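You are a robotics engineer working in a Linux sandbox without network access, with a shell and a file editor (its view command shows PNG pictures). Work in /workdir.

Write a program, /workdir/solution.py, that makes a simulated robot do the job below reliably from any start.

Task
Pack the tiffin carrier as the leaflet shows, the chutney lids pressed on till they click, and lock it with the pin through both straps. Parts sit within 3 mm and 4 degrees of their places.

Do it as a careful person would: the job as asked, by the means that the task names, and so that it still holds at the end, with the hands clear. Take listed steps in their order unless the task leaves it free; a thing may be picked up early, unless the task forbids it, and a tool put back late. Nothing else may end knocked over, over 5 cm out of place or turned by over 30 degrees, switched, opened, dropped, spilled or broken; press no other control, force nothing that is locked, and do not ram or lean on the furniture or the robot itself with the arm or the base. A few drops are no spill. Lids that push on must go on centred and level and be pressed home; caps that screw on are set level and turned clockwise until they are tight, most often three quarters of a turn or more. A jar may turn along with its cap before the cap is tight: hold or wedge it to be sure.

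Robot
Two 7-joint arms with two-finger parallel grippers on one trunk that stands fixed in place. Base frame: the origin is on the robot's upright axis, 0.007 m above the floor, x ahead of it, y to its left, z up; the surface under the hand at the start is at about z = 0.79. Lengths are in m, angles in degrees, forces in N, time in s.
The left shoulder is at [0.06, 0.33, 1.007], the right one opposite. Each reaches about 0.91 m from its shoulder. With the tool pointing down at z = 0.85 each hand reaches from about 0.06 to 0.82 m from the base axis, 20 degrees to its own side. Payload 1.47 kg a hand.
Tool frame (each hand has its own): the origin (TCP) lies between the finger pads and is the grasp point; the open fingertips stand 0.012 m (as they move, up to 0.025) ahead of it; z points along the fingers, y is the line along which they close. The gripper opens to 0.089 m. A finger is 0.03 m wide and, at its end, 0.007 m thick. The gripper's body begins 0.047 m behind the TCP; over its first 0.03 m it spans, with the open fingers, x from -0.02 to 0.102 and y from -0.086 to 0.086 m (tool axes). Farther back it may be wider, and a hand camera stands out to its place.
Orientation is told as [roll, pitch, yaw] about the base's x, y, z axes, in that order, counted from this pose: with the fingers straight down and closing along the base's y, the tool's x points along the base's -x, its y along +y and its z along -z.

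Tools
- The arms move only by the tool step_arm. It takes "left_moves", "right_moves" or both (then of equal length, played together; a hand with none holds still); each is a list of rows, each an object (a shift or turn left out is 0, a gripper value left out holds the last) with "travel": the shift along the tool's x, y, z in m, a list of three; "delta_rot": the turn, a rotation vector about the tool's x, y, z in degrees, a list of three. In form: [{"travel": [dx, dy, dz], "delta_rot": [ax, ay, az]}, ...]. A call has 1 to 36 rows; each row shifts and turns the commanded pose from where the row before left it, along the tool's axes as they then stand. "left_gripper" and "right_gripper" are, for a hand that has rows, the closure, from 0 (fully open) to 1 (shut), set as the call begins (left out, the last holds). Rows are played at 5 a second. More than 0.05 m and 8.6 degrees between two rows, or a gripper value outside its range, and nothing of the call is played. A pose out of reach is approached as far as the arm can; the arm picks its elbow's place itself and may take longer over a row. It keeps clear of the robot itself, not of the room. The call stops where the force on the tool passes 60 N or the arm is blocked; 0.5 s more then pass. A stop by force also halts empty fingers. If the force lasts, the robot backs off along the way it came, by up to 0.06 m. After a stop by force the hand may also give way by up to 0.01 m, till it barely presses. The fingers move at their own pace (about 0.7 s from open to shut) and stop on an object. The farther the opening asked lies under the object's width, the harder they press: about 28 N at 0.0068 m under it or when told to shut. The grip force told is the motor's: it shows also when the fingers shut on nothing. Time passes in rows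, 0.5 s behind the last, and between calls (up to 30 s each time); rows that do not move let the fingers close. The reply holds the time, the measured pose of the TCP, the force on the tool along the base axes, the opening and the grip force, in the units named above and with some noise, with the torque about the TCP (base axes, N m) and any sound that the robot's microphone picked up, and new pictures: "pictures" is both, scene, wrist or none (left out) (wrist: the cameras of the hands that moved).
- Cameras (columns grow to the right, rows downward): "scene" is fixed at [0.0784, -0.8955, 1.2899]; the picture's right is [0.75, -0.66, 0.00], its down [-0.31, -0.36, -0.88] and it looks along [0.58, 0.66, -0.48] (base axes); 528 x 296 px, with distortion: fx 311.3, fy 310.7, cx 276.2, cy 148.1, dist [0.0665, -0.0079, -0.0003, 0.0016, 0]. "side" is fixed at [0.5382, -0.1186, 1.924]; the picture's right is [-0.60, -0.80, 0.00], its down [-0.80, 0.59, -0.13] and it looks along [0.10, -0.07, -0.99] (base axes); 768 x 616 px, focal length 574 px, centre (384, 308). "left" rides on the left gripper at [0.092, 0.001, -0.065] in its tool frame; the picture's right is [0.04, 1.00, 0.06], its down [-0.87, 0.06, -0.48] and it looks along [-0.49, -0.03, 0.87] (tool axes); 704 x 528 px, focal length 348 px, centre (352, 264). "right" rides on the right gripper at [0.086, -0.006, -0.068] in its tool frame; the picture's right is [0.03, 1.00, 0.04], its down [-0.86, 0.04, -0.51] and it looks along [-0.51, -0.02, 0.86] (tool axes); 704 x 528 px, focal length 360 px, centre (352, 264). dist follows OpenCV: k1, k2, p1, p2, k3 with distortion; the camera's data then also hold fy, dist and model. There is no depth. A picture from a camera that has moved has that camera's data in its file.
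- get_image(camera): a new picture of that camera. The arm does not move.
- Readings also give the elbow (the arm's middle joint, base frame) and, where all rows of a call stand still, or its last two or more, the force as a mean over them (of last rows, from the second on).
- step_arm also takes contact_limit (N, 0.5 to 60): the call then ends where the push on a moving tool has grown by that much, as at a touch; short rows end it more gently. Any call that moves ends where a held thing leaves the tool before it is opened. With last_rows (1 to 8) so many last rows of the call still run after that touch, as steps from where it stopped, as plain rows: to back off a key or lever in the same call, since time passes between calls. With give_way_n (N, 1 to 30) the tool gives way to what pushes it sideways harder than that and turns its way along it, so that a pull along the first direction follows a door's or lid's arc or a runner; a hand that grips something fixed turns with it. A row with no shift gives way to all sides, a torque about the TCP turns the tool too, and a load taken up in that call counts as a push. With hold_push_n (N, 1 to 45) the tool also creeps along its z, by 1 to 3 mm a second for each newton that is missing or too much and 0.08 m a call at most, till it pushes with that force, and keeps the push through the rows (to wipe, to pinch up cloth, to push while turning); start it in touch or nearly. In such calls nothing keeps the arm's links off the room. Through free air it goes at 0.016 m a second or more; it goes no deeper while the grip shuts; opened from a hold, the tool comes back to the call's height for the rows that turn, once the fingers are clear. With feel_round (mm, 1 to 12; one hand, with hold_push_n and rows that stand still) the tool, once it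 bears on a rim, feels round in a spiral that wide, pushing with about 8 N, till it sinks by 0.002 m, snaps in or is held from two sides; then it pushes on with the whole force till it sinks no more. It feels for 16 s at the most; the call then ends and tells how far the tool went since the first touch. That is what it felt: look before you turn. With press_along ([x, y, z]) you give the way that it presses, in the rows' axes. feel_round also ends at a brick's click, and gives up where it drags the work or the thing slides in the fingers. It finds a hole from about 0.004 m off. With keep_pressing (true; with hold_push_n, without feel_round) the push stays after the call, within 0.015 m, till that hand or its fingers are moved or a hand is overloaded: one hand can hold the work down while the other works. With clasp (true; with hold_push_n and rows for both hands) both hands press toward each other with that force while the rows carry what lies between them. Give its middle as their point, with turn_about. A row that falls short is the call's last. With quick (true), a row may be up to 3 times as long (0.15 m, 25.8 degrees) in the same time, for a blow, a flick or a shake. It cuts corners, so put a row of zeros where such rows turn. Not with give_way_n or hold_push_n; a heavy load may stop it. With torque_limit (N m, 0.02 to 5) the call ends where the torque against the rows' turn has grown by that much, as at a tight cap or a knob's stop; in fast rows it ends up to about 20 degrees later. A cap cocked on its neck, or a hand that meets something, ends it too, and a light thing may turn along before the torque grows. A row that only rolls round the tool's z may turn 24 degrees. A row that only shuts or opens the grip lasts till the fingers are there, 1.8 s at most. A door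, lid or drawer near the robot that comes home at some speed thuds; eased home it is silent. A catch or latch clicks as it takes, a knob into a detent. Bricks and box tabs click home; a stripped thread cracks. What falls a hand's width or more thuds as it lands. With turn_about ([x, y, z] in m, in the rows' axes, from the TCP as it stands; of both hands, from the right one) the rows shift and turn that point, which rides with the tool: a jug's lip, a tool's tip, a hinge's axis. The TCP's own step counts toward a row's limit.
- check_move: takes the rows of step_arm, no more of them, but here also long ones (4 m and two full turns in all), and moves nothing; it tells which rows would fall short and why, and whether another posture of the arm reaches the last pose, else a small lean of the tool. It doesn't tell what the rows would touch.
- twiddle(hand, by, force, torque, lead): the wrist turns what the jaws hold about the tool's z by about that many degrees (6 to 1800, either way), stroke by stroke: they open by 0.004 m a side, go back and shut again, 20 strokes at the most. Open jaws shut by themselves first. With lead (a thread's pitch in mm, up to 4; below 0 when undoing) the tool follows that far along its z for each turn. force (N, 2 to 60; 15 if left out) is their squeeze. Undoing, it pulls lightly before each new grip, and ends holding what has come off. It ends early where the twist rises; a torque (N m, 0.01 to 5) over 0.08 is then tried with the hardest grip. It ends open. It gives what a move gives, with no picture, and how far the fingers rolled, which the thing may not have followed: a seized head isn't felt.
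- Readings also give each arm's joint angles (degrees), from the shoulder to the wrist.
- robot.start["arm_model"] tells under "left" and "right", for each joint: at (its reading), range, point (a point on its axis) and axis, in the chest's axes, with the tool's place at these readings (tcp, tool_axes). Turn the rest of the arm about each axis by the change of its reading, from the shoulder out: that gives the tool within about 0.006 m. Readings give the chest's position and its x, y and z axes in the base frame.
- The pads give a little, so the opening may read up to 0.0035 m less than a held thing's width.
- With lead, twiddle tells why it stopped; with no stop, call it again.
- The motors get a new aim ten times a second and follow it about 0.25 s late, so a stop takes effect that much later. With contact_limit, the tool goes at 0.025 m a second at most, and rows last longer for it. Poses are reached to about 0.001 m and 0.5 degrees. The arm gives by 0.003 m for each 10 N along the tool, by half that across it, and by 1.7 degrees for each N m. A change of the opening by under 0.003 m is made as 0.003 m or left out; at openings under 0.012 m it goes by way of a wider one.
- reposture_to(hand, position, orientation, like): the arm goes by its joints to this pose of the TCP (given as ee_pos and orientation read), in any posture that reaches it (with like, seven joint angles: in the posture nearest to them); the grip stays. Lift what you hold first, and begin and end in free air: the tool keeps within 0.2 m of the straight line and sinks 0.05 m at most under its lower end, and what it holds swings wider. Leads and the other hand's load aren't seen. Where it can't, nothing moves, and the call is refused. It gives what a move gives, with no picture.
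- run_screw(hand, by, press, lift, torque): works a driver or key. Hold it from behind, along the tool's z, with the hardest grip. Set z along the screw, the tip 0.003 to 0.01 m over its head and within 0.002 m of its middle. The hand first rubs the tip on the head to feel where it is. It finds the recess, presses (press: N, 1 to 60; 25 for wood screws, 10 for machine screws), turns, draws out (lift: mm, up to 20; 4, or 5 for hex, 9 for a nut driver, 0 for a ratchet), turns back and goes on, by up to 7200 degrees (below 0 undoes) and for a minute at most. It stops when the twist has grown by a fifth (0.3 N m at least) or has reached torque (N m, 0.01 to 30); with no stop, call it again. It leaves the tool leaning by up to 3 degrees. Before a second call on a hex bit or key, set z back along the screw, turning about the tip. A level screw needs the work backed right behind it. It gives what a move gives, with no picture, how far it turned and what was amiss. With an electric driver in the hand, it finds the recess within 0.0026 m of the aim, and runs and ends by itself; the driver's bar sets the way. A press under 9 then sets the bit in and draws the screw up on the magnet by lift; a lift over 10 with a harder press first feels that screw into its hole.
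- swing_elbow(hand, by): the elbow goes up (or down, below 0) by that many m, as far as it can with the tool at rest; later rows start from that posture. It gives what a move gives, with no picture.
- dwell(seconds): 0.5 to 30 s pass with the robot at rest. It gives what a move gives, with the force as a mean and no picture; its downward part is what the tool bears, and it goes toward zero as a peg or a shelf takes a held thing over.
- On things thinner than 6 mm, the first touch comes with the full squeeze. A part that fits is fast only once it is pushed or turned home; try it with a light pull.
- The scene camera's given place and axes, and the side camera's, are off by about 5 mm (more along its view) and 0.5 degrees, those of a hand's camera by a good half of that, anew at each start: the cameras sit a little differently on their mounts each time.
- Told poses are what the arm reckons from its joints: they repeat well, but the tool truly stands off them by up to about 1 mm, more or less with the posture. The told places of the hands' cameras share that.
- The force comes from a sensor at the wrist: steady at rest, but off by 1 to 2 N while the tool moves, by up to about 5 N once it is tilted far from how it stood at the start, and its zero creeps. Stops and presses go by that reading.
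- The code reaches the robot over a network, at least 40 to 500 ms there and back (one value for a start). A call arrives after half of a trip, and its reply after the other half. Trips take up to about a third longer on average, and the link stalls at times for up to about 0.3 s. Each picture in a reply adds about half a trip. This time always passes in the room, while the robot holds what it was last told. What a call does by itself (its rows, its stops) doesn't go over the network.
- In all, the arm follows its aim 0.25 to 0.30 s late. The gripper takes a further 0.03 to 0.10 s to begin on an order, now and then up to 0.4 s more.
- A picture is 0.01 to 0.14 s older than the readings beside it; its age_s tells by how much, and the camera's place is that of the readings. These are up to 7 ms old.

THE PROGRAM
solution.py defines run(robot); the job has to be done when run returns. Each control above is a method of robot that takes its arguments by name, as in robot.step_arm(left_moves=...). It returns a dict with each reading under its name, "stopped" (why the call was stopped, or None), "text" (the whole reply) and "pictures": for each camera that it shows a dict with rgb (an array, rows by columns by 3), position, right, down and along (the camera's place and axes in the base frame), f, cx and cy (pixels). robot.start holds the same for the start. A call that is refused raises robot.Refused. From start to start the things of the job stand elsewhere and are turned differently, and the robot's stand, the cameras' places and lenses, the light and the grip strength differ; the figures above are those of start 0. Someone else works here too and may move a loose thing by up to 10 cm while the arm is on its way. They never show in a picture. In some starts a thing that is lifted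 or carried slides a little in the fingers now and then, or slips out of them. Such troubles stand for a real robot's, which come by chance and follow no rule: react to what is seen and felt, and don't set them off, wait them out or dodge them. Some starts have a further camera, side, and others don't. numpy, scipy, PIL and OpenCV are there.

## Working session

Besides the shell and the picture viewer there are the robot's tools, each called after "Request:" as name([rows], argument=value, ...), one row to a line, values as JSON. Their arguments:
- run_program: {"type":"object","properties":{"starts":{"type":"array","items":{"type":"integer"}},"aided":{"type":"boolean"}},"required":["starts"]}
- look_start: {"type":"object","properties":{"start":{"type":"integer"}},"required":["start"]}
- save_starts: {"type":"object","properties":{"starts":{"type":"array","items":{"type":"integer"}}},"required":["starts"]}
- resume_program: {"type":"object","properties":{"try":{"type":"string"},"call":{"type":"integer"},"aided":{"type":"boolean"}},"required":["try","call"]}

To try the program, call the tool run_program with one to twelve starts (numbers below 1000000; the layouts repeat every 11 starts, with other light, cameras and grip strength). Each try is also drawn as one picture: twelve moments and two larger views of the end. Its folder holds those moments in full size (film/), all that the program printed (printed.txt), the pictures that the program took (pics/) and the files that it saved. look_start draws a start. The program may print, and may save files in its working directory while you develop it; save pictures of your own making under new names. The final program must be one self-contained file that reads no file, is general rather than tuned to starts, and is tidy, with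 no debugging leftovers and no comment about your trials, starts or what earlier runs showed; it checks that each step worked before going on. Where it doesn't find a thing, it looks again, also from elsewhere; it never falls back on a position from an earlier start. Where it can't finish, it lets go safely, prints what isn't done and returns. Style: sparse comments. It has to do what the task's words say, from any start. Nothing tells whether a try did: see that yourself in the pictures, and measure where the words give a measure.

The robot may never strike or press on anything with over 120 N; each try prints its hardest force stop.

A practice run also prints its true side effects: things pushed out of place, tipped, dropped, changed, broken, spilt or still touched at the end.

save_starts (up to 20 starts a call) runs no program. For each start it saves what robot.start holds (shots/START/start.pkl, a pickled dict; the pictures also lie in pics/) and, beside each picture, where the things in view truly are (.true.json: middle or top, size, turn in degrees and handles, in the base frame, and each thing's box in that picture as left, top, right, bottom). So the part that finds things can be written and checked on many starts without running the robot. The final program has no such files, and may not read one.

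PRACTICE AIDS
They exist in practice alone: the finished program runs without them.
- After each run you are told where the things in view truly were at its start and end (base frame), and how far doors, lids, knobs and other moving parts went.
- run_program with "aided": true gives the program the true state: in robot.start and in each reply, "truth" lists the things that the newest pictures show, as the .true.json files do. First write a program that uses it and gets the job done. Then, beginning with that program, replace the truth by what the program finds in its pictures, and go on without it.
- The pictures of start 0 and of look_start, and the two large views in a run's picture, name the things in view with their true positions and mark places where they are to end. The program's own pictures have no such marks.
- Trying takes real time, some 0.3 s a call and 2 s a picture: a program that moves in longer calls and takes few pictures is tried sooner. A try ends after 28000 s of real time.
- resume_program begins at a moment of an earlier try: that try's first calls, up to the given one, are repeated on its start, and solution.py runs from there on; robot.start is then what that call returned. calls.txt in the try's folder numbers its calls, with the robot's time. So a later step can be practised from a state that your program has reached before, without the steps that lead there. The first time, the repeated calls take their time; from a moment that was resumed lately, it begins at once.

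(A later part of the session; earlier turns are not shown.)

Request:
run_program(starts=[301,302,303,304,305,306,307,308,309,310,311,312])

```text
start 301: the program ran to its end; ended at 854 s after 384 calls; force stops 0; side effects: none; picture: runs/037_start301/film.png
truly, at the start (base frame, m): tiffin frame middle [0.753, -0.176, 0.769], turned -128.0 degrees; tiffin tin middle [0.592, -0.011, 0.733], turned 169.0 degrees; tiffin tin middle [0.575, -0.238, 0.733], turned -175.0 degrees; idli middle [0.773, 0.207, 0.723], turned 17.0 degrees; idli middle [0.684, 0.241, 0.723], turned 97.0 degrees; idli middle [0.705, 0.183, 0.723], turned -104.0 degrees; mint chutney pot middle [0.61, -0.404, 0.722], turned 178.0 degrees; tomato chutney pot middle [0.627, -0.473, 0.722], turned 167.0 degrees; tiffin lid middle [0.76, 0.014, 0.734], turned -72.0 degrees; locking pin middle [0.725, -0.43, 0.714], turned -58.0 degrees; chutney pot lid middle [0.477, -0.396, 0.714], turned 169.0 degrees; chutney pot lid middle [0.527, -0.483, 0.714], turned 166.0 degrees; cream cleaner middle [0.485, -0.674, 0.813], turned 62.0 degrees; steel idli dish middle [0.723, 0.214, 0.719], turned -166.0 degrees
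truly, at the end (base frame, m): tiffin frame middle [0.593, 0.0, 0.769], turned -88.0 degrees; tiffin tin middle [0.594, 0.0, 0.782], turned 140.0 degrees; tiffin tin middle [0.593, 0.0, 0.738], turned -114.0 degrees; idli middle [0.578, -0.028, 0.728], turned -96.0 degrees; idli middle [0.577, 0.027, 0.728], turned 86.0 degrees; idli middle [0.622, 0.0, 0.728], turned -23.0 degrees; mint chutney pot middle [0.564, -0.001, 0.775], turned -170.0 degrees; tomato chutney pot middle [0.622, 0.001, 0.775], turned -132.0 degrees; tiffin lid middle [0.594, 0.0, 0.828], turned -88.0 degrees; locking pin middle [0.594, -0.008, 0.813], turned -88.0 degrees; chutney pot lid middle [0.622, 0.001, 0.786], turned -130.0 degrees; chutney pot lid middle [0.564, -0.001, 0.786], turned 167.0 degrees
The carrier is packed and locked.

start 302: the program ran to its end; ended at 1022 s after 434 calls; force stops 0; side effects: none; picture: runs/037_start302/film.png
truly, at the start (base frame, m): tiffin frame middle [0.741, -0.159, 0.762], turned -117.0 degrees; tiffin tin middle [0.612, 0.008, 0.729], turned 159.0 degrees; tiffin tin middle [0.604, -0.183, 0.729], turned -160.0 degrees; idli middle [0.756, 0.255, 0.72], turned 164.0 degrees; idli middle [0.69, 0.275, 0.72], turned 163.0 degrees; idli middle [0.683, 0.215, 0.72], turned 13.0 degrees; mint chutney pot middle [0.663, -0.266, 0.718], turned -179.0 degrees; tomato chutney pot middle [0.637, -0.416, 0.718], turned 178.0 degrees; tiffin lid middle [0.82, 0.052, 0.729], turned -102.0 degrees; locking pin middle [0.789, -0.339, 0.711], turned -124.0 degrees; chutney pot lid middle [0.609, -0.311, 0.711], turned 144.0 degrees; chutney pot lid middle [0.552, -0.423, 0.711], turned 157.0 degrees; steel idli dish middle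 [0.711, 0.241, 0.716], turned -179.0 degrees
truly, at the end (base frame, m): tiffin frame middle [0.611, 0.0, 0.762], turned -89.0 degrees; tiffin tin middle [0.61, 0.0, 0.774], turned 131.0 degrees; tiffin tin middle [0.611, 0.0, 0.733], turned -20.0 degrees; idli middle [0.597, -0.024, 0.724], turned -8.0 degrees; idli middle [0.597, 0.024, 0.724], turned 168.0 degrees; idli middle [0.638, 0.0, 0.724], turned 138.0 degrees; mint chutney pot middle [0.585, 0.0, 0.767], turned 141.0 degrees; tomato chutney pot middle [0.638, 0.0, 0.767], turned 167.0 degrees; tiffin lid middle [0.611, 0.0, 0.816], turned -89.0 degrees; locking pin middle [0.611, -0.008, 0.803], turned -89.0 degrees; chutney pot lid middle [0.638, 0.0, 0.777], turned 143.0 degrees; chutney pot lid middle [0.585, 0.0, 0.777], turned 158.0 degrees
Snag: the idli is not where it was
The carrier is packed and locked.

start 303: the program ran to its end; ended at 923 s after 398 calls; force stops 0; side effects: none; picture: runs/037_start303/film.png
truly, at the start (base frame, m): tiffin frame middle [0.755, -0.191, 0.753], turned -112.0 degrees; tiffin tin middle [0.596, 0.001, 0.72], turned 178.0 degrees; tiffin tin middle [0.57, -0.218, 0.72], turned -179.0 degrees; idli middle [0.693, 0.196, 0.711], turned 54.0 degrees; idli middle [0.643, 0.234, 0.711], turned 10.0 degrees; idli middle [0.612, 0.185, 0.711], turned 51.0 degrees; mint chutney pot middle [0.592, -0.477, 0.71], turned 156.0 degrees; tomato chutney pot middle [0.609, -0.349, 0.71], turned -174.0 degrees; tiffin lid middle [0.758, 0.026, 0.721], turned -88.0 degrees; locking pin middle [0.746, -0.346, 0.703], turned -117.0 degrees; chutney pot lid middle [0.504, -0.377, 0.703], turned 165.0 degrees; chutney pot lid middle [0.5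, -0.483, 0.703], turned 150.0 degrees; steel idli dish middle [0.652, 0.2, 0.707], turned 160.0 degrees
truly, at the end (base frame, m): tiffin frame middle [0.591, 0.001, 0.753], turned -90.0 degrees; tiffin tin middle [0.59, 0.001, 0.765], turned 130.0 degrees; tiffin tin middle [0.591, 0.001, 0.725], turned -169.0 degrees; idli middle [0.576, 0.025, 0.716], turned 174.0 degrees; idli middle [0.576, -0.023, 0.716], turned -37.0 degrees; idli middle [0.617, 0.001, 0.716], turned -158.0 degrees; mint chutney pot middle [0.564, 0.001, 0.758], turned 173.0 degrees; tomato chutney pot middle [0.617, 0.002, 0.758], turned -173.0 degrees; tiffin lid middle [0.591, 0.001, 0.806], turned -90.0 degrees; locking pin middle [0.591, -0.007, 0.793], turned -90.0 degrees; chutney pot lid middle [0.617, 0.002, 0.768], turned 135.0 degrees; chutney pot lid middle [0.564, 0.001, 0.768], turned 150.0 degrees
Snag: the pot slipped in the fingers
The carrier is packed and locked.

start 304: the program ran to its end; ended at 955 s after 425 calls; force stops 0; side effects: none; picture: runs/037_start304/film.png
truly, at the start (base frame, m): tiffin frame middle [0.767, -0.07, 0.815], turned -79.0 degrees; tiffin tin middle [0.74, 0.128, 0.78], turned -171.0 degrees; tiffin tin middle [0.604, -0.125, 0.78], turned -162.0 degrees; idli middle [0.683, 0.372, 0.771], turned 49.0 degrees; idli middle [0.64, 0.415, 0.771], turned -89.0 degrees; idli middle [0.62, 0.35, 0.771], turned 86.0 degrees; mint chutney pot middle [0.647, -0.303, 0.769], turned 175.0 degrees; tomato chutney pot middle [0.636, -0.237, 0.769], turned -175.0 degrees; tiffin lid middle [0.559, 0.03, 0.781], turned -95.0 degrees; locking pin middle [0.728, -0.267, 0.762], turned -62.0 degrees; chutney pot lid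 middle [0.536, -0.251, 0.762], turned -169.0 degrees; chutney pot lid middle [0.646, -0.368, 0.762], turned 149.0 degrees; steel idli dish middle [0.645, 0.368, 0.767], turned 163.0 degrees
truly, at the end (base frame, m): tiffin frame middle [0.571, 0.02, 0.815], turned -90.0 degrees; tiffin tin middle [0.571, 0.02, 0.828], turned 169.0 degrees; tiffin tin middle [0.571, 0.021, 0.785], turned -172.0 degrees; idli middle [0.556, 0.046, 0.776], turned 174.0 degrees; idli middle [0.555, -0.006, 0.776], turned 48.0 degrees; idli middle [0.599, 0.02, 0.776], turned -138.0 degrees; mint chutney pot middle [0.542, 0.021, 0.821], turned 110.0 degrees; tomato chutney pot middle [0.599, 0.02, 0.821], turned -126.0 degrees; tiffin lid middle [0.571, 0.02, 0.872], turned 90.0 degrees; locking pin middle [0.572, 0.011, 0.858], turned -90.0 degrees; chutney pot lid middle [0.599, 0.02, 0.831], turned -168.0 degrees; chutney pot lid middle [0.542, 0.021, 0.831], turned 140.0 degrees
Snag: the idli slipped in the fingers
The carrier is packed and locked.

start 305: the program ran to its end; ended at 814 s after 378 calls; force stops 0; side effects: none; picture: runs/037_start305/film.png
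truly, at the start (base frame, m): tiffin frame middle [0.778, -0.014, 0.864], turned -102.0 degrees; tiffin tin middle [0.574, 0.039, 0.823], turned 174.0 degrees; tiffin tin middle [0.593, -0.124, 0.823], turned -160.0 degrees; idli middle [0.617, 0.376, 0.812], turned 39.0 degrees; idli middle [0.556, 0.449, 0.812], turned -40.0 degrees; idli middle [0.541, 0.373, 0.812], turned 152.0 degrees; mint chutney pot middle [0.649, -0.372, 0.811], turned -175.0 degrees; tomato chutney pot middle [0.659, -0.26, 0.811], turned -178.0 degrees; tiffin lid middle [0.736, 0.177, 0.824], turned -56.0 degrees; locking pin middle [0.775, -0.273, 0.802], turned -126.0 degrees; chutney pot lid middle [0.541, -0.259, 0.803], turned 164.0 degrees; chutney pot lid middle [0.554, -0.4, 0.803], turned -164.0 degrees
truly, at the end (base frame, m): tiffin frame middle [0.549, 0.039, 0.864], turned -91.0 degrees; tiffin tin middle [0.549, 0.04, 0.878], turned 124.0 degrees; tiffin tin middle [0.549, 0.04, 0.829], turned -170.0 degrees; idli middle [0.533, 0.069, 0.818], turned 177.0 degrees; idli middle [0.583, 0.039, 0.818], turned -142.0 degrees; idli middle [0.532, 0.011, 0.818], turned -15.0 degrees; mint chutney pot middle [0.516, 0.04, 0.87], turned -176.0 degrees; tomato chutney pot middle [0.582, 0.039, 0.87], turned 151.0 degrees; tiffin lid middle [0.55, 0.039, 0.929], turned -91.0 degrees; locking pin middle [0.55, 0.029, 0.914], turned -91.0 degrees; chutney pot lid middle [0.582, 0.039, 0.883], turned 163.0 degrees; chutney pot lid middle [0.516, 0.04, 0.883], turned -166.0 degrees
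The carrier is packed and locked.

start 306: the program ran to its end; ended at 1033 s after 433 calls; force stops 0; side effects: none; picture: runs/037_start306/film.png
truly, at the start (base frame, m): tiffin frame middle [0.751, -0.211, 0.774], turned -88.0 degrees; tiffin tin middle [0.573, -0.046, 0.738], turned 165.0 degrees; tiffin tin middle [0.555, -0.228, 0.738], turned 153.0 degrees; idli middle [0.795, 0.188, 0.728], turned -155.0 degrees; idli middle [0.735, 0.225, 0.728], turned 47.0 degrees; idli middle [0.737, 0.135, 0.728], turned -96.0 degrees; mint chutney pot middle [0.576, -0.515, 0.727], turned 178.0 degrees; tomato chutney pot middle [0.493, -0.34, 0.727], turned 149.0 degrees; tiffin lid middle [0.774, -0.038, 0.739], turned -84.0 degrees; locking pin middle [0.713, -0.412, 0.719], turned -101.0 degrees; chutney pot lid middle [0.592, -0.395, 0.72], turned -149.0 degrees; chutney pot lid middle [0.494, -0.47, 0.72], turned 129.0 degrees; washing-up liquid middle [0.413, -0.686, 0.821], turned -56.0 degrees; steel tumbler middle [0.588, 0.165, 0.761], turned -79.0 degrees; steel idli dish middle [0.75, 0.176, 0.724], turned 170.0 degrees
truly, at the end (base frame, m): tiffin frame middle [0.591, -0.049, 0.774], turned -90.0 degrees; tiffin tin middle [0.591, -0.049, 0.787], turned -145.0 degrees; tiffin tin middle [0.591, -0.05, 0.743], turned -156.0 degrees; idli middle [0.575, -0.077, 0.733], turned 89.0 degrees; idli middle [0.575, -0.023, 0.733], turned 72.0 degrees; idli middle [0.621, -0.049, 0.733], turned 14.0 degrees; mint chutney pot middle [0.56, -0.049, 0.78], turned -37.0 degrees; tomato chutney pot middle [0.619, -0.049, 0.78], turned 158.0 degrees; tiffin lid middle [0.591, -0.049, 0.833], turned -90.0 degrees; locking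 pin middle [0.591, -0.059, 0.818], turned -90.0 degrees; chutney pot lid middle [0.619, -0.049, 0.791], turned -150.0 degrees; chutney pot lid middle [0.56, -0.049, 0.791], turned 128.0 degrees
Snag: the pot is not where it was
Snag: the pot slipped in the fingers
The carrier is packed and locked.

start 307: the program ran to its end; ended at 1276 s after 513 calls; force stops 0; side effects: none; picture: runs/037_start307/film.png
truly, at the start (base frame, m): tiffin frame middle [0.734, -0.198, 0.753], turned -102.0 degrees; tiffin tin middle [0.578, -0.077, 0.716], turned 156.0 degrees; tiffin tin middle [0.571, -0.25, 0.716], turned -173.0 degrees; idli middle [0.716, 0.253, 0.706], turned -74.0 degrees; idli middle [0.656, 0.265, 0.706], turned -41.0 degrees; idli middle [0.64, 0.199, 0.706], turned -3.0 degrees; mint chutney pot middle [0.641, -0.371, 0.704], turned 148.0 degrees; tomato chutney pot middle [0.616, -0.472, 0.704], turned 158.0 degrees; tiffin lid middle [0.746, -0.004, 0.717], turned -60.0 degrees; locking pin middle [0.727, -0.406, 0.697], turned -73.0 degrees; chutney pot lid middle [0.514, -0.345, 0.697], turned 151.0 degrees; chutney pot lid middle [0.494, -0.445, 0.697], turned 150.0 degrees; steel idli dish middle [0.677, 0.226, 0.702], turned 179.0 degrees
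truly, at the end (base frame, m): tiffin frame middle [0.59, 0.0, 0.753], turned -90.0 degrees; tiffin tin middle [0.591, -0.001, 0.767], turned 139.0 degrees; tiffin tin middle [0.591, 0.001, 0.721], turned -38.0 degrees; idli middle [0.576, -0.028, 0.711], turned 153.0 degrees; idli middle [0.574, 0.025, 0.711], turned -72.0 degrees; idli middle [0.622, 0.001, 0.711], turned 136.0 degrees; mint chutney pot middle [0.56, -0.001, 0.759], turned 128.0 degrees; tomato chutney pot middle [0.62, 0.0, 0.759], turned 148.0 degrees; tiffin lid middle [0.59, 0.0, 0.814], turned -90.0 degrees; locking pin middle [0.59, -0.009, 0.799], turned -90.0 degrees; chutney pot lid middle [0.62, 0.0, 0.771], turned 106.0 degrees; chutney pot lid middle [0.56, -0.001, 0.771], turned 145.0 degrees
Snag: the idli slipped in the fingers
Snag: the idli slipped in the fingers
The carrier is packed and locked.

start 308: the program ran to its end; ended at 1034 s after 475 calls; force stops 0; side effects: none; picture: runs/037_start308/film.png
truly, at the start (base frame, m): tiffin frame middle [0.745, -0.217, 0.861], turned -119.0 degrees; tiffin tin middle [0.858, -0.017, 0.819], turned 169.0 degrees; tiffin tin middle [0.539, -0.267, 0.819], turned 173.0 degrees; idli middle [0.719, 0.178, 0.807], turned -27.0 degrees; idli middle [0.656, 0.229, 0.807], turned 150.0 degrees; idli middle [0.652, 0.135, 0.807], turned -97.0 degrees; mint chutney pot middle [0.585, -0.477, 0.805], turned 160.0 degrees; tomato chutney pot middle [0.541, -0.573, 0.805], turned -157.0 degrees; tiffin lid middle [0.568, -0.071, 0.82], turned -87.0 degrees; locking pin middle [0.699, -0.501, 0.797], turned -118.0 degrees; chutney pot lid middle [0.469, -0.426, 0.797], turned 149.0 degrees; chutney pot lid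 middle [0.433, -0.568, 0.797], turned 149.0 degrees
truly, at the end (base frame, m): tiffin frame middle [0.601, -0.01, 0.861], turned -90.0 degrees; tiffin tin middle [0.601, -0.01, 0.825], turned 165.0 degrees; tiffin tin middle [0.6, -0.01, 0.877], turned -166.0 degrees; idli middle [0.582, 0.022, 0.813], turned 110.0 degrees; idli middle [0.636, -0.01, 0.813], turned 26.0 degrees; idli middle [0.583, -0.041, 0.813], turned -91.0 degrees; mint chutney pot middle [0.566, -0.01, 0.868], turned 161.0 degrees; tomato chutney pot middle [0.635, -0.009, 0.868], turned -158.0 degrees; tiffin lid middle [0.6, -0.01, 0.931], turned -89.0 degrees; locking pin middle [0.6, -0.021, 0.914], turned -90.0 degrees; chutney pot lid middle [0.635, -0.009, 0.881], turned 157.0 degrees; chutney pot lid middle [0.566, -0.01, 0.881], turned 149.0 degrees
Snag: the idli slipped in the fingers
Snag: the cap is not where it was
The carrier is packed and locked.

start 309: the program ran to its end; ended at 735 s after 370 calls; force stops 0; side effects: none; picture: runs/037_start309/film.png
truly, at the start (base frame, m): tiffin frame middle [0.718, -0.253, 0.763], turned -99.0 degrees; tiffin tin middle [0.583, -0.081, 0.73], turned -175.0 degrees; tiffin tin middle [0.576, -0.277, 0.73], turned -156.0 degrees; idli middle [0.753, 0.147, 0.721], turned 19.0 degrees; idli middle [0.676, 0.145, 0.721], turned -106.0 degrees; idli middle [0.704, 0.089, 0.721], turned 9.0 degrees; mint chutney pot middle [0.56, -0.548, 0.72], turned 138.0 degrees; tomato chutney pot middle [0.583, -0.438, 0.72], turned 146.0 degrees; tiffin lid middle [0.762, -0.034, 0.731], turned -87.0 degrees; locking pin middle [0.673, -0.476, 0.713], turned -105.0 degrees; chutney pot lid middle [0.526, -0.411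, 0.713], turned 167.0 degrees; chutney pot lid middle [0.494, -0.481, 0.713], turned 163.0 degrees
truly, at the end (base frame, m): tiffin frame middle [0.622, 0.001, 0.763], turned -90.0 degrees; tiffin tin middle [0.621, 0.001, 0.775], turned -153.0 degrees; tiffin tin middle [0.621, 0.0, 0.735], turned -56.0 degrees; idli middle [0.608, -0.023, 0.726], turned -106.0 degrees; idli middle [0.607, 0.025, 0.726], turned -136.0 degrees; idli middle [0.649, 0.001, 0.726], turned 108.0 degrees; mint chutney pot middle [0.595, 0.001, 0.768], turned -162.0 degrees; tomato chutney pot middle [0.648, 0.001, 0.768], turned 175.0 degrees; tiffin lid middle [0.622, 0.001, 0.816], turned -90.0 degrees; locking pin middle [0.623, -0.007, 0.803], turned -90.0 degrees; chutney pot lid middle [0.648, 0.001, 0.778], turned 127.0 degrees; chutney pot lid middle [0.595, 0.001, 0.778], turned 164.0 degrees
The carrier is packed and locked.

start 310: the program ran to its end; ended at 875 s after 368 calls; force stops 0; side effects: none; picture: runs/037_start310/film.png
truly, at the start (base frame, m): tiffin frame middle [0.733, 0.103, 0.753], turned -94.0 degrees; tiffin tin middle [0.679, 0.257, 0.719], turned -177.0 degrees; tiffin tin middle [0.591, 0.018, 0.719], turned -178.0 degrees; idli middle [0.59, 0.466, 0.71], turned 164.0 degrees; idli middle [0.522, 0.495, 0.71], turned 107.0 degrees; idli middle [0.542, 0.437, 0.71], turned 75.0 degrees; mint chutney pot middle [0.721, -0.067, 0.709], turned -162.0 degrees; tomato chutney pot middle [0.704, -0.192, 0.709], turned -152.0 degrees; tiffin lid middle [0.55, 0.173, 0.72], turned -38.0 degrees; locking pin middle [0.811, -0.101, 0.702], turned -96.0 degrees; chutney pot lid middle [0.637, -0.116, 0.702], turned 174.0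 degrees; chutney pot lid middle [0.634, -0.214, 0.702], turned -148.0 degrees; steel idli dish middle [0.564, 0.47, 0.706], turned 177.0 degrees
truly, at the end (base frame, m): tiffin frame middle [0.603, -0.001, 0.752], turned -90.0 degrees; tiffin tin middle [0.601, -0.001, 0.724], turned 93.0 degrees; tiffin tin middle [0.602, -0.001, 0.764], turned -139.0 degrees; idli middle [0.588, 0.023, 0.715], turned -62.0 degrees; idli middle [0.588, -0.025, 0.715], turned -164.0 degrees; idli middle [0.631, -0.001, 0.715], turned -170.0 degrees; mint chutney pot middle [0.576, 0.0, 0.758], turned -2.0 degrees; tomato chutney pot middle [0.63, -0.001, 0.758], turned -172.0 degrees; tiffin lid middle [0.603, -0.001, 0.807], turned -89.0 degrees; locking pin middle [0.604, -0.01, 0.794], turned -90.0 degrees; chutney pot lid middle [0.63, -0.001, 0.768], turned 12.0 degrees; chutney pot lid middle [0.576, 0.0, 0.768], turned -147.0 degrees
The carrier is packed and locked.

start 311: the program ran to its end; ended at 941 s after 428 calls; force stops 0; side effects: none; picture: runs/037_start311/film.png
truly, at the start (base frame, m): tiffin frame middle [0.71, -0.216, 0.847], turned -95.0 degrees; tiffin tin middle [0.563, -0.045, 0.807], turned 160.0 degrees; tiffin tin middle [0.75, -0.053, 0.807], turned 155.0 degrees; idli middle [0.686, 0.21, 0.797], turned 124.0 degrees; idli middle [0.625, 0.262, 0.797], turned -81.0 degrees; idli middle [0.622, 0.19, 0.797], turned 80.0 degrees; mint chutney pot middle [0.595, -0.439, 0.795], turned 145.0 degrees; tomato chutney pot middle [0.551, -0.563, 0.795], turned -160.0 degrees; tiffin lid middle [0.516, -0.23, 0.808], turned -67.0 degrees; locking pin middle [0.708, -0.471, 0.787], turned -145.0 degrees; chutney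 pot lid middle [0.484, -0.359, 0.787], turned -161.0 degrees; chutney pot lid middle [0.463, -0.476, 0.787], turned 139.0 degrees; steel idli dish middle [0.649, 0.211, 0.792], turned 172.0 degrees
truly, at the end (base frame, m): tiffin frame middle [0.59, 0.0, 0.847], turned -90.0 degrees; tiffin tin middle [0.591, 0.0, 0.861], turned 161.0 degrees; tiffin tin middle [0.59, 0.0, 0.813], turned 166.0 degrees; idli middle [0.575, 0.027, 0.802], turned -141.0 degrees; idli middle [0.624, 0.0, 0.802], turned 163.0 degrees; idli middle [0.574, -0.028, 0.802], turned -80.0 degrees; mint chutney pot middle [0.559, 0.0, 0.853], turned -155.0 degrees; tomato chutney pot middle [0.623, -0.001, 0.853], turned -164.0 degrees; tiffin lid middle [0.59, 0.0, 0.911], turned -90.0 degrees; locking pin middle [0.59, -0.01, 0.896], turned -90.0 degrees; chutney pot lid middle [0.623, -0.001, 0.865], turned 159.0 degrees; chutney pot lid middle [0.559, 0.0, 0.865], turned 139.0 degrees
Snag: the frame slipped in the fingers
The carrier is packed and locked.

start 312: the program ran to its end; ended at 1746 s after 782 calls; force stops 0; side effects: none; picture: runs/037_start312/film.png
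truly, at the start (base frame, m): tiffin frame middle [0.753, -0.176, 0.769], turned -128.0 degrees; tiffin tin middle [0.592, -0.011, 0.733], turned 169.0 degrees; tiffin tin middle [0.575, -0.238, 0.733], turned -175.0 degrees; idli middle [0.773, 0.207, 0.723], turned 17.0 degrees; idli middle [0.684, 0.241, 0.723], turned 97.0 degrees; idli middle [0.705, 0.183, 0.723], turned -104.0 degrees; mint chutney pot middle [0.61, -0.404, 0.722], turned 178.0 degrees; tomato chutney pot middle [0.627, -0.473, 0.722], turned 167.0 degrees; tiffin lid middle [0.76, 0.014, 0.734], turned -72.0 degrees; locking pin middle [0.725, -0.43, 0.714], turned -58.0 degrees; chutney pot lid middle [0.477, -0.396, 0.714], turned 169.0 degrees; chutney pot lid middle [0.527, -0.483, 0.714], turned 166.0 degrees; steel idli dish middle [0.723, 0.214, 0.719], turned -166.0 degrees; cream cleaner middle [0.485, -0.674, 0.813], turned 62.0 degrees
truly, at the end (base frame, m): tiffin frame middle [0.59, -0.001, 0.769], turned -90.0 degrees; tiffin tin middle [0.59, -0.002, 0.782], turned 168.0 degrees; tiffin tin middle [0.591, -0.001, 0.738], turned -115.0 degrees; idli middle [0.576, -0.029, 0.728], turned -97.0 degrees; idli middle [0.575, 0.025, 0.728], turned 82.0 degrees; idli middle [0.621, -0.002, 0.728], turned -29.0 degrees; mint chutney pot middle [0.56, -0.002, 0.775], turned -172.0 degrees; tomato chutney pot middle [0.619, -0.003, 0.775], turned -154.0 degrees; tiffin lid middle [0.59, -0.001, 0.828], turned -90.0 degrees; locking pin middle [0.779, -0.403, 0.714], turned -50.0 degrees; chutney pot lid middle [0.619, -0.003, 0.786], turned -132.0 degrees; chutney pot lid middle [0.56, -0.002, 0.786], turned 176.0 degrees
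Snag: the tin slipped in the fingers
Snag: the cap slipped in the fingers
Snag: the pin slipped in the fingers
Snag: the pin slipped in the fingers
Snag: the pin cannot be got at
Snag: the pin cannot be got at
Snag: the pin cannot be got at
Snag: the pin cannot be got at
Snag: the pin cannot be got at
Snag: the pin cannot be got at
Snag: the pin cannot be got at
Snag: the pin cannot be got at
Snag: the pin cannot be got at
Snag: the pin cannot be got at
Snag: the pin cannot be got at
Snag: the pin cannot be got at
Not done: the pin
```

View /workdir/runs/037_start312/film.png

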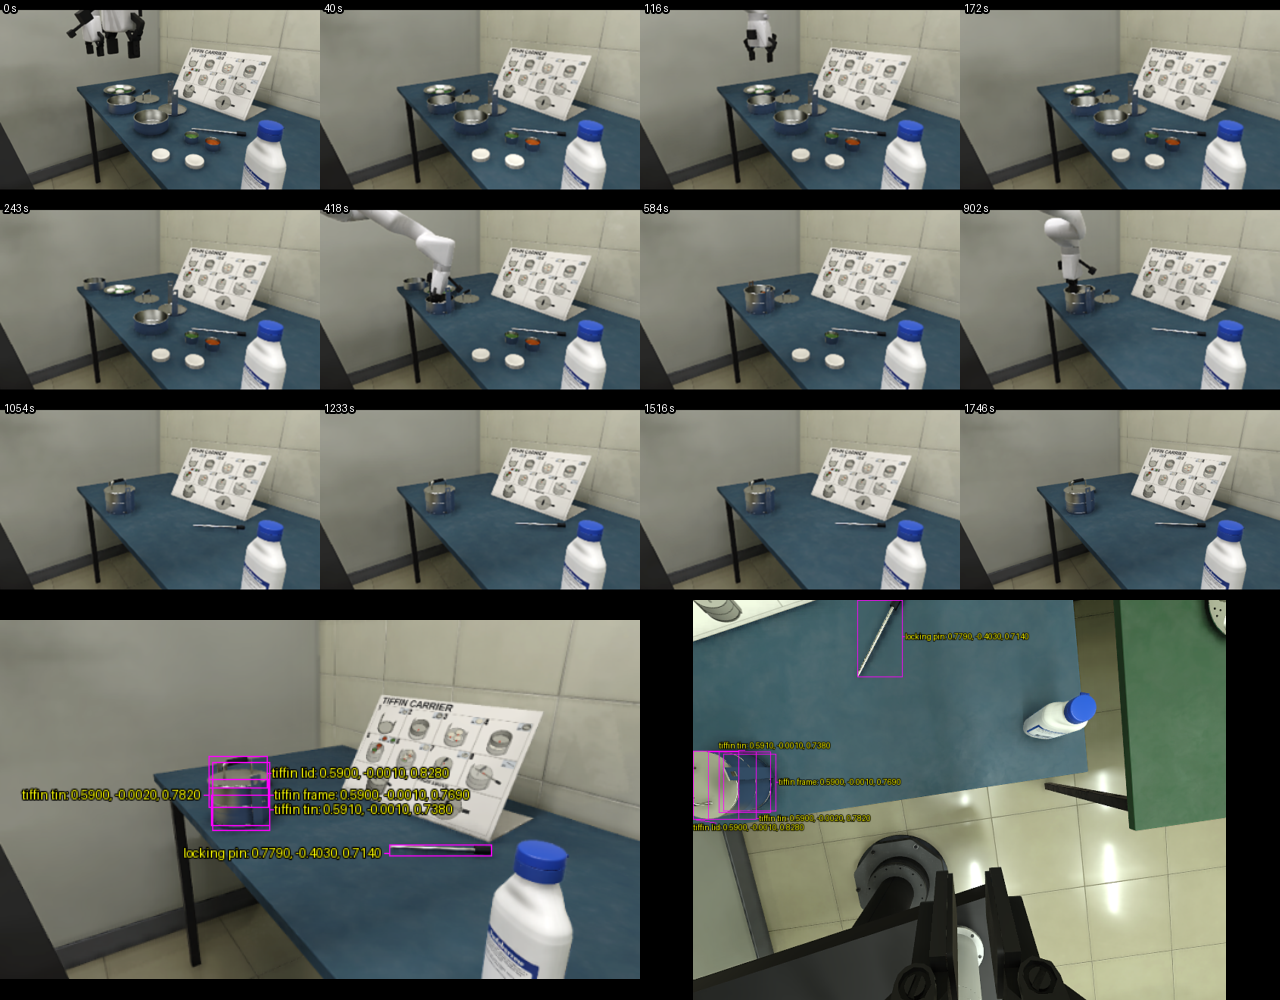

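```bash
cd /workdir && cat src/f_plan.py; grep -n -v step_arm runs/037_start312/calls.txt | head -60; ls runs/037_start312/pics | grep png | tr '\n' ' ' | cut -c1-4000
```

```text
Grasp = collections.namedtuple('Grasp', 'p R width cost')
# Per kind, in mm: how much wider than the thing the fingers stand when they come, and when they leave.
SPARE = {'tin': (18, 12), 'frame': (20, 14), 'lid': (24, 16), 'pin': (13, 13), 'pot': (12, 5), 'cap': (12, 5), 'idli': (7, 4)}
BERTH = 0.022


def grasps_of(thing):
    """Ways to hold a thing, as tool poses in its axes."""
    mm, kind = thing.scale * MM, thing.kind
    width = {'tin': 3 * mm + 2 * MM, 'frame': 3 * mm, 'lid': 13 * mm, 'pin': 12.5 * mm,
             'pot': 43 * mm, 'cap': 49.5 * mm, 'idli': 43.7 * mm}[kind]
    if kind == 'tin':
        ways = [(0, 0, 0, Y * k * (57.5 * mm - 0.8 * MM) + UP * (44.5 * mm - 11 * MM), 11) for k in (-1, 1)]
    elif kind == 'frame':
        ways = [(facing, 0, 0, X * k * 62.5 * mm + UP * (STRAP_TOP * mm - 16 * MM), 16) for k in (-1, 1) for facing in (-90, 90)]
    elif kind == 'lid':
        ways = [(0, side, 0, UP * HANDLE_HEIGHT * mm, 12) for side in (0, -12, 12, -24, 24, -36, 36)]
    elif kind == 'pin':
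        ways = [(facing, side, 0, X * max(2 * MM, 17 * MM - PIN_HEAD * mm), None)
                for facing in (180, 0) for side in range(-18, 19, 3)]
    else:
        shifts = (0, -3, 3, -6, 6, -9, 9) if kind == 'idli' else (0, -6, 6)
        ways = [(0, 0, shift, UP * {'pot': 20, 'cap': 7, 'idli': 10.5}[kind] * mm, None) for shift in shifts]
    grasps, leans = [], (0, 7, 14, 21, 29, 37, 45, -7, -14, -21, -29, -37) + (3.5, 10.5, 17.5) * (kind == 'idli')
    for (facing, side, shift, centre, depth), lean in itertools.product(ways, leans):
        R = hand_axes(facing, lean, side)
        centre = centre + R[:, 0] * shift * MM
        if depth is None:
            lowest = {'pot': 8 * MM, 'cap': 2 * MM, 'idli': 2.5 * MM, 'pin': 0.8 * MM - 6 * mm}[kind]
            corner = 15 * MM * abs(R[2, 0]) + (width / 2 + 7 * MM) * abs(R[2, 1])
            depth = (centre[2] - corner - lowest) / -R[2, 2] / MM
        if depth > 1:
            cost = (abs(lean) + 1.5 * abs(side)) / 45 + abs(shift) / 25 + (max(0, 5 - depth) / 4 + (facing == 0)) * (kind == 'pin')
            grasps.append(Grasp(centre + R[:, 2] * (depth * MM - tip_length(width)), R, width, cost))
    return sorted(grasps, key=lambda g: g.cost)


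def alike(kind, p, R):
    """The poses that are as good as this one, the part being symmetric."""
    step = {'lid': 180, 'frame': 360, 'pin': 360, 'idli': 5}.get(kind, 10)
    return [(p, R @ turn(UP * yaw)) for yaw in range(0, 360, step)]


class Planner:
    def __init__(self, scene):
        self.scene = scene

    @property
    def above_parts(self):
        return self.scene.z + 0.06 * self.scene.scale

    def gap(self, p, R, width, ignore=(), spacing=7 * MM):
        points, least = hand_points(round(width / MM), spacing)
        points = points @ R.T + p
        above = points[least > MM, 2].min() - self.scene.z - 5 * MM
        return min(above, np.min(self.scene.clearance(points, ignore) - least))

    def best_pose(self, arm, thing, grasp, poses, spare, rise, floor=-math.inf):
        """Of these poses of the thing, the one that suits the arm and the grasp best, and its merit up to 2."""
        options = []
        for pose in poses:
            p, R = pose[0] + pose[1] @ grasp.p, pose[1] @ grasp.R
            slack = min(arm.slack(p, R), arm.slack(p + UP * rise, R))
            if slack > 8 * MM and abs(arm.twist(p, R)) < 158:
                options.append((min(slack / 0.05, 1) - max(0, abs(arm.twist(p, R)) - 60) / 400, p, R, pose))
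        best = floor, None
        for ease, p, R, pose in sorted(options, key=lambda o: -o[0]):
            if ease + 1 <= best[0]:
                break
            gap = self.gap(p, R, grasp.width + spare * MM, [thing])
            merit = ease + 1 - 3 * math.exp(-gap / (3 * MM))
            if gap > -1.5 * MM and merit > best[0]:
                best = merit, pose
        return best

    def choose(self, arms, thing, goals, rise):
        """The arm, grasp and the thing's poses for taking it to one of the goals, or None."""
        best, plan = -math.inf, None
        come, leave = SPARE[thing.kind]
        starts, tall = alike(thing.kind, thing.p, thing.R), min(thing.hull[:, 2].max(), 0.035) + 0.01
        for grasp, arm in itertools.product(grasps_of(thing), arms):
            need = best + grasp.cost + 0.02
            there, start = self.best_pose(arm, thing, grasp, starts, leave if thing.packed else come, tall, need - 2)
            if start:
                here, goal = self.best_pose(arm, thing, grasp, goals, leave, rise, need - there)
                if goal:
                    best, plan = there + here - grasp.cost, (arm, grasp, start, goal)
        return plan

    def route(self, arm, p, R, width):
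        """Poses from where the arm is to a goal, as low as keeps the hand and its load clear."""
        body = hand_points(round(max(width, arm.width) / MM), 14 * MM)[0]
        if arm.load:
            body = np.r_[body, (arm.load.outline_points() - arm.p) @ arm.R]
        start, goal = (arm.p, arm.R), (p, R)

        def margin(stops):
            poses = [start] + [q for a, b in zip(stops, stops[1:]) for q in arm.line(a, b, 0.015, 6)]
            clouds = np.array([body @ R1.T + arm.within_reach(p1, R1) for p1, R1 in poses])
            gaps = self.scene.clearance(clouds, [arm.load]).min(1)
            way = np.r_[0, np.cumsum(norm(np.diff(clouds, axis=0) * FLAT).mean(1))]
            return np.min(gaps - np.minimum(BERTH, np.minimum(gaps[0] + way / 2, gaps[-1] + (way[-1] - way) / 2)))

        best = -math.inf, None
        low = max(arm.p[2], p[2])
        if norm((p - arm.p) * FLAT) > 0.05:
            low = max(low, self.above_parts - min((body @ Q[2]).min() for Q in (arm.R, R)))
        for back, z in itertools.product((0, 0.1, 0.2), np.arange(low, max(low, self.scene.z + 0.42) + 0.01, 0.025)):
            over = [(arm.within_reach(q * FLAT + UP * z, Q), Q) for q, Q in (start, goal)]
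            aside = [(q - heading(arm.azimuth(q, Q)) * min(back, norm((q - arm.shoulder) * FLAT) - 0.36), Q) for q, Q in over]
            stops = [start, over[0]] + aside * (back > 0) + [over[1], goal]
            found = margin(stops)
            if found > best[0] + MM:
                best = found, stops
            if best[0] > -2 * MM:
                break
        if best[0] < -0.024:
            raise Snag('the way is not clear')
        stops, pace = best[1], (0.03, 7) if arm.load else (0.045, 8.3)
        if arm.load and norm((p - arm.p) * FLAT) > 0.15:
            lower = self.drape(arm, body, stops)
            stops = lower if margin(lower) > min(best[0], 0) - 3 * MM else stops
        poses = [start]
        for a, b in zip(stops, stops[1:]):
            if norm(a[0] - b[0]) > 0.1 * MM or not np.allclose(a[1], b[1]):
                corner = len(poses) > 1 and unit(poses[-1][0] - poses[-2][0]) @ unit(b[0] - a[0]) < 0.7
                poses += poses[-1:] * int(corner) + [(arm.within_reach(*q), q[1]) for q in arm.line(a, b, *pace)]
        return poses[1:] + [goal] * 2

    def drape(self, arm, body, stops):
        """Lets the level part of a route down to just above what lies under it."""
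        height = stops[1][0][2]
        level = [(p * FLAT + UP * height, R) for p, R in stops[:1] + stops[2:-2] + stops[-1:]]
        poses = level[:1] + [q for a, b in zip(level, level[1:]) for q in arm.line(a, b, 0.025, 6)]
        clouds = np.array([body @ R.T + p for p, R in poses])
        drops = clouds[..., 2].min(1) - self.above_parts
        tight = drops > 0
        while tight.any():
            tight[tight] = self.scene.clearance((clouds - UP * drops[:, None, None])[tight], [arm.load]).min(1) < BERTH
            drops[tight] -= 0.012
            tight &= drops > 0
        drops = ndimage.minimum_filter1d(np.maximum(drops, 0), 3)
        for end in (0, -1):
            drops[end] = min(drops[end], height - stops[end][0][2])
        index = np.arange(len(drops))
        drops = np.min(drops + 0.05 * abs(index - index[:, None]), 1)
        return stops[:1] + [(p - UP * drop, R) for (p, R), drop in zip(poses, drops)] + stops[-1:]

    def viewpoint(self, arm, points, axes, direction, distance, beside=None):
        """A tool pose, with one of these axes, from which the camera sees the points along about that direction."""
        last = copy.copy(arm.view)
        last.width = arm.width
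        last.refresh()
        carried = (arm.load.outline_points() - arm.p) @ arm.R if arm.load else np.zeros((1, 3))
        last.paint(last.clear, carried @ last.R.T + last.p, 0, 5)
        clear = cv2.blur(last.clear, (41, 41), borderType=cv2.BORDER_CONSTANT) ** 2
        pixels = np.array(list(itertools.product(np.linspace(0.18, 0.82, 7), np.linspace(0.15, 0.75, 6)))) * clear.shape[::-1]
        rays = np.tile(unit(last.ray(pixels)) @ last.R, (3, 1))
        far = np.repeat([1, 1.25, 1.6], len(pixels))
        options = []
        for R in axes:
            ps = points.mean(0) - ((last.eye - last.p) @ last.R + rays * far[:, None] * distance) @ R.T
            seen = sample(clear, last.project((points - ps[:, None]) @ R @ last.R.T + last.p)).mean(1)
            merit = (5 * seen - 1.5 * norm(rays @ R.T - direction) - 0.8 * far - 1.5 * norm(ps - arm.p)
                     - norm(turn_of(R @ arm.R.T)) / 200)
            if arm.load:
                merit -= 12 * np.maximum(0.09 - self.scene.grid.read(self.scene.inland, ps + R @ carried.mean(0)), 0)
            options += [(m, p, R) for m, p, slack in zip(merit, ps, arm.slack(ps, R)) if slack > 0.012]
        border = np.max((hand_points(30, 14 * MM)[0] @ beside.R[1] + beside.p[1]) * arm.side) + 0.04 if beside else -math.inf
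        for _, p, R in sorted(options, key=lambda o: -o[0]):
            cloud = np.r_[hand_points(round(arm.width / MM), 14 * MM)[0], carried] @ R.T + p
            if (abs(arm.twist(p, R)) < 162 and cloud[:, 2].min() > self.scene.z + 0.02
                    and np.min(cloud[:, 1] * arm.side) > border and self.scene.clearance(cloud, [arm.load]).min() > 0.018):
                return p, R
        raise Snag('there is no place to look from')

    def free_poses(self, arms, thing, avoid):
        """Handy poses in which to put a thing down on the table, away from the point `avoid`."""
        scene = self.scene
        cells = scene.grid.points(scene.z + 2 * MM)
        room = np.min([scene.inland, scene.room[0], norm((cells - avoid) * FLAT) - STRAP_OUT * scene.scale * MM - 0.01]
                      + [other.footprint_distance(cells) for other in scene.things if other is not thing], 0)
        reaches = [np.maximum(norm((cells - a.shoulder) * FLAT), 0.6) for a in arms]
        far = np.min([r + max(0, norm((thing.p - a.shoulder) * FLAT) - 0.74) for r, a in zip(reaches, arms)], 0)
        far += 0.15 * norm(cells - thing.p) + (reaches[-1] if thing.kind == 'pin' else 0)
        poses = []
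        for yaw in range(0, 360, 30):
            R = turn(UP * (yaw + thing.yaw))
            spare = np.min([scene.grid.read(room, cells + point) for point in np.unique(thing.hull * FLAT, axis=0) @ R.T], 0)
            cost = np.where(spare > 0.014, far - np.minimum(spare, 0.035), np.inf)
            for _ in range(3):
                if np.isfinite(cost.min()):
                    spot = cells[np.unravel_index(cost.argmin(), cost.shape)]
                    poses.append((spot * FLAT + UP * (thing.p[2] if thing.kind == 'pin' else scene.z), R))
                    cost[norm(cells - spot) < 0.1] = np.inf
        return poses

    def work_site(self, arms, frame):
        """Where the frame should stand for both hands to reach it, its turn there, and what is in the way."""
        scene, radius = self.scene, STRAP_OUT * self.scene.scale * MM
        cells = scene.grid.points(scene.z)
        fixed = np.min([scene.room[0]] + [dish.footprint_distance(cells) for dish in scene.all('dish')], 0)
        loose = [t for t in scene.things if t.kind not in ('frame', 'dish') and not t.packed]
        blocks = np.array([t.footprint_distance(cells) < radius + 0.016 for t in loose])
        far = np.max([norm((cells - a.shoulder) * FLAT) for a in arms], 0)
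        cost = (np.maximum(far - 0.57, 0) / 0.07) ** 2 + blocks.sum(0) + np.maximum(0.16 - scene.room[9], 0) / 0.04
        cost += np.maximum(radius + 0.035 - scene.inland, 0) / 0.03
        cost[(scene.inland < radius + 0.012) | (fixed < radius + 0.015)] = np.inf
        at = np.unravel_index(cost.argmin(), cost.shape)

        def pin_room(yaw):
            lane = cells[at] + (np.linspace(0, 240, 20)[:, None] * heading(yaw) + UP * HOLE_HEIGHT) * scene.scale * MM
            return min(scene.clearance(lane, scene.things).min(), 0.08) - abs(yaw + 90) / 3000

        return cells[at], max(range(-130, -49, 10), key=pin_room), [t for t, b in zip(loose, blocks) if b[at]]
3:3 6.7 s reposture_to
4:4 10.6 s reposture_to
14:14 28.0 s reposture_to
32:32 96.1 s reposture_to
49:49 149.0 s dwell
54:54 159.7 s reposture_to
65:65 181.3 s reposture_to
75:75 207.5 s reposture_to
91:91 244.2 s reposture_to
216:216 535.9 s reposture_to
312:312 732.6 s reposture_to
337:337 785.2 s dwell
343:343 795.8 s reposture_to
353:353 816.5 s reposture_to
411:411 928.5 s reposture_to
457:457 1019.4 s dwell
463:463 1033.6 s reposture_to
473:473 1054.3 s reposture_to
492:492 1097.0 s dwell
498:498 1111.0 s reposture_to
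508:508 1131.6 s reposture_to
531:531 1184.1 s reposture_to
545:545 1217.4 s reposture_to
555:555 1237.3 s reposture_to
569:569 1270.3 s reposture_to
579:579 1290.6 s reposture_to
602:602 1342.3 s reposture_to
616:616 1375.5 s reposture_to
626:626 1395.8 s reposture_to
640:640 1428.8 s reposture_to
650:650 1449.1 s reposture_to
673:673 1500.7 s reposture_to
687:687 1533.9 s reposture_to
697:697 1554.5 s reposture_to
711:711 1587.1 s reposture_to
721:721 1607.7 s reposture_to
744:744 1659.6 s reposture_to
758:758 1692.2 s reposture_to
768:768 1712.9 s reposture_to
782:782 1745.8 s reposture_to
000_left.png 000_right.png 000_scene.png 000_side.png 008_left.png 010_left.png 013_left.png 015_left.png 020_right.png 023_right.png 025_right.png 028_right.png 031_right.png 034_right.png 037_right.png 040_right.png 046_left.png 049_left.png 052_left.png 054_left.png 058_left.png 060_left.png 076_left.png 078_left.png 081_left.png 083_left.png 088_right.png 090_right.png 093_right.png 095_right.png 100_left.png 102_left.png 108_left.png 119_right.png 121_right.png 127_right.png 135_right.png 137_right.png 143_right.png 145_right.png 156_right.png 158_right.png 162_left.png 164_left.png 170_left.png 172_left.png 180_left.png 183_left.png 185_left.png 190_left.png 192_left.png 201_left.png 203_left.png 206_left.png 212_left.png 214_left.png 223_left.png 225_left.png 227_left.png 229_left.png 231_left.png 237_left.png 239_left.png 250_left.png 252_left.png 256_right.png 258_right.png 264_right.png 266_right.png 274_right.png 278_left.png 280_left.png 291_left.png 295_right.png 297_right.png 302_right.png 304_right.png 313_right.png 315_right.png 317_right.png 319_right.png 324_right.png 326_right.png 335_right.png 353_right.png 358_left.png 360_left.png 369_left.png 371_left.png 375_right.png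 377_right.png 390_left.png 392_left.png 394_left.png 397_left.png 401_right.png 403_right.png 405_right.png 407_right.png 409_right.png 411_right.png 413_right.png 415_right.png 421_right.png 423_right.png 431_right.png 449_right.png 451_right.png 453_right.png 455_right.png 457_right.png 461_left.png 463_left.png 473_left.png 476_right.png 478_right.png 483_right.png 485_right.png 495_right.png 497_right.png 500_right.png 502_right.png 515_left.png 517_left.png 519_left.png 521_left.png 526_right.png 528_right.png 530_right.png 532_right.png 534_right.png 536_right.png 538_right.png 552_left.png 554_left.png 556_left.png 558_left.png 562_right.png 564_right.png 566_right.png 568_right.png 570_right.png 575_left.png 578_left.png 580_left.png 582_left.png 586_right.png 588_right.png 590_right.png 592_right.png 594_right.png 600_left.png 602_left.png 604_left.png 606_left.png 611_right.png 613_right.png 615_right.png 617_right.png 619_right.png 625_left.png 627_left.png 629_left.png 631_left.png 635_right.png 637_right.png 640_right.png 642_right.png 644_right.png 649_left.png 651_left.png 653_left.png 655_left.png 659_right.png 661_right.png 663_right.png 665_right.png 667_right.png 674_left.png 676_left.png 678_left.png 680_left.png 684_right.png 686_right.png 688_right.png 690_right.png 692_right.png 698_left.png 700_left.png 703_left.png 705_left.png 709_right.png 711_right.png 713_right.png 715_right.png 717_right.png 722_left.png 724_left.png 726_left.png 728_left.png 732_right.png 734_right.png 736_right.png 739_right.png 741_right.png 747_left.png 749_left.png 751_left.png 753_left.png 757_right.png 759_right.png 761_right.png 763_right.png 765_right.png 771_left.png 773_left.png 776_left.png 778_left.png 782_right.png 784_right.png 786_right.png 788_right.png 790_right.png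 795_left.png 797_left.png 799_left.png 801_left.png 805_right.png 807_right.png 809_right.png 811_right.png 813_right.png 820_left.png 822_left.png 824_left.png 826_left.png 830_right.png 832_right.png 834_right.png 836_right.png 838_right.png 
```

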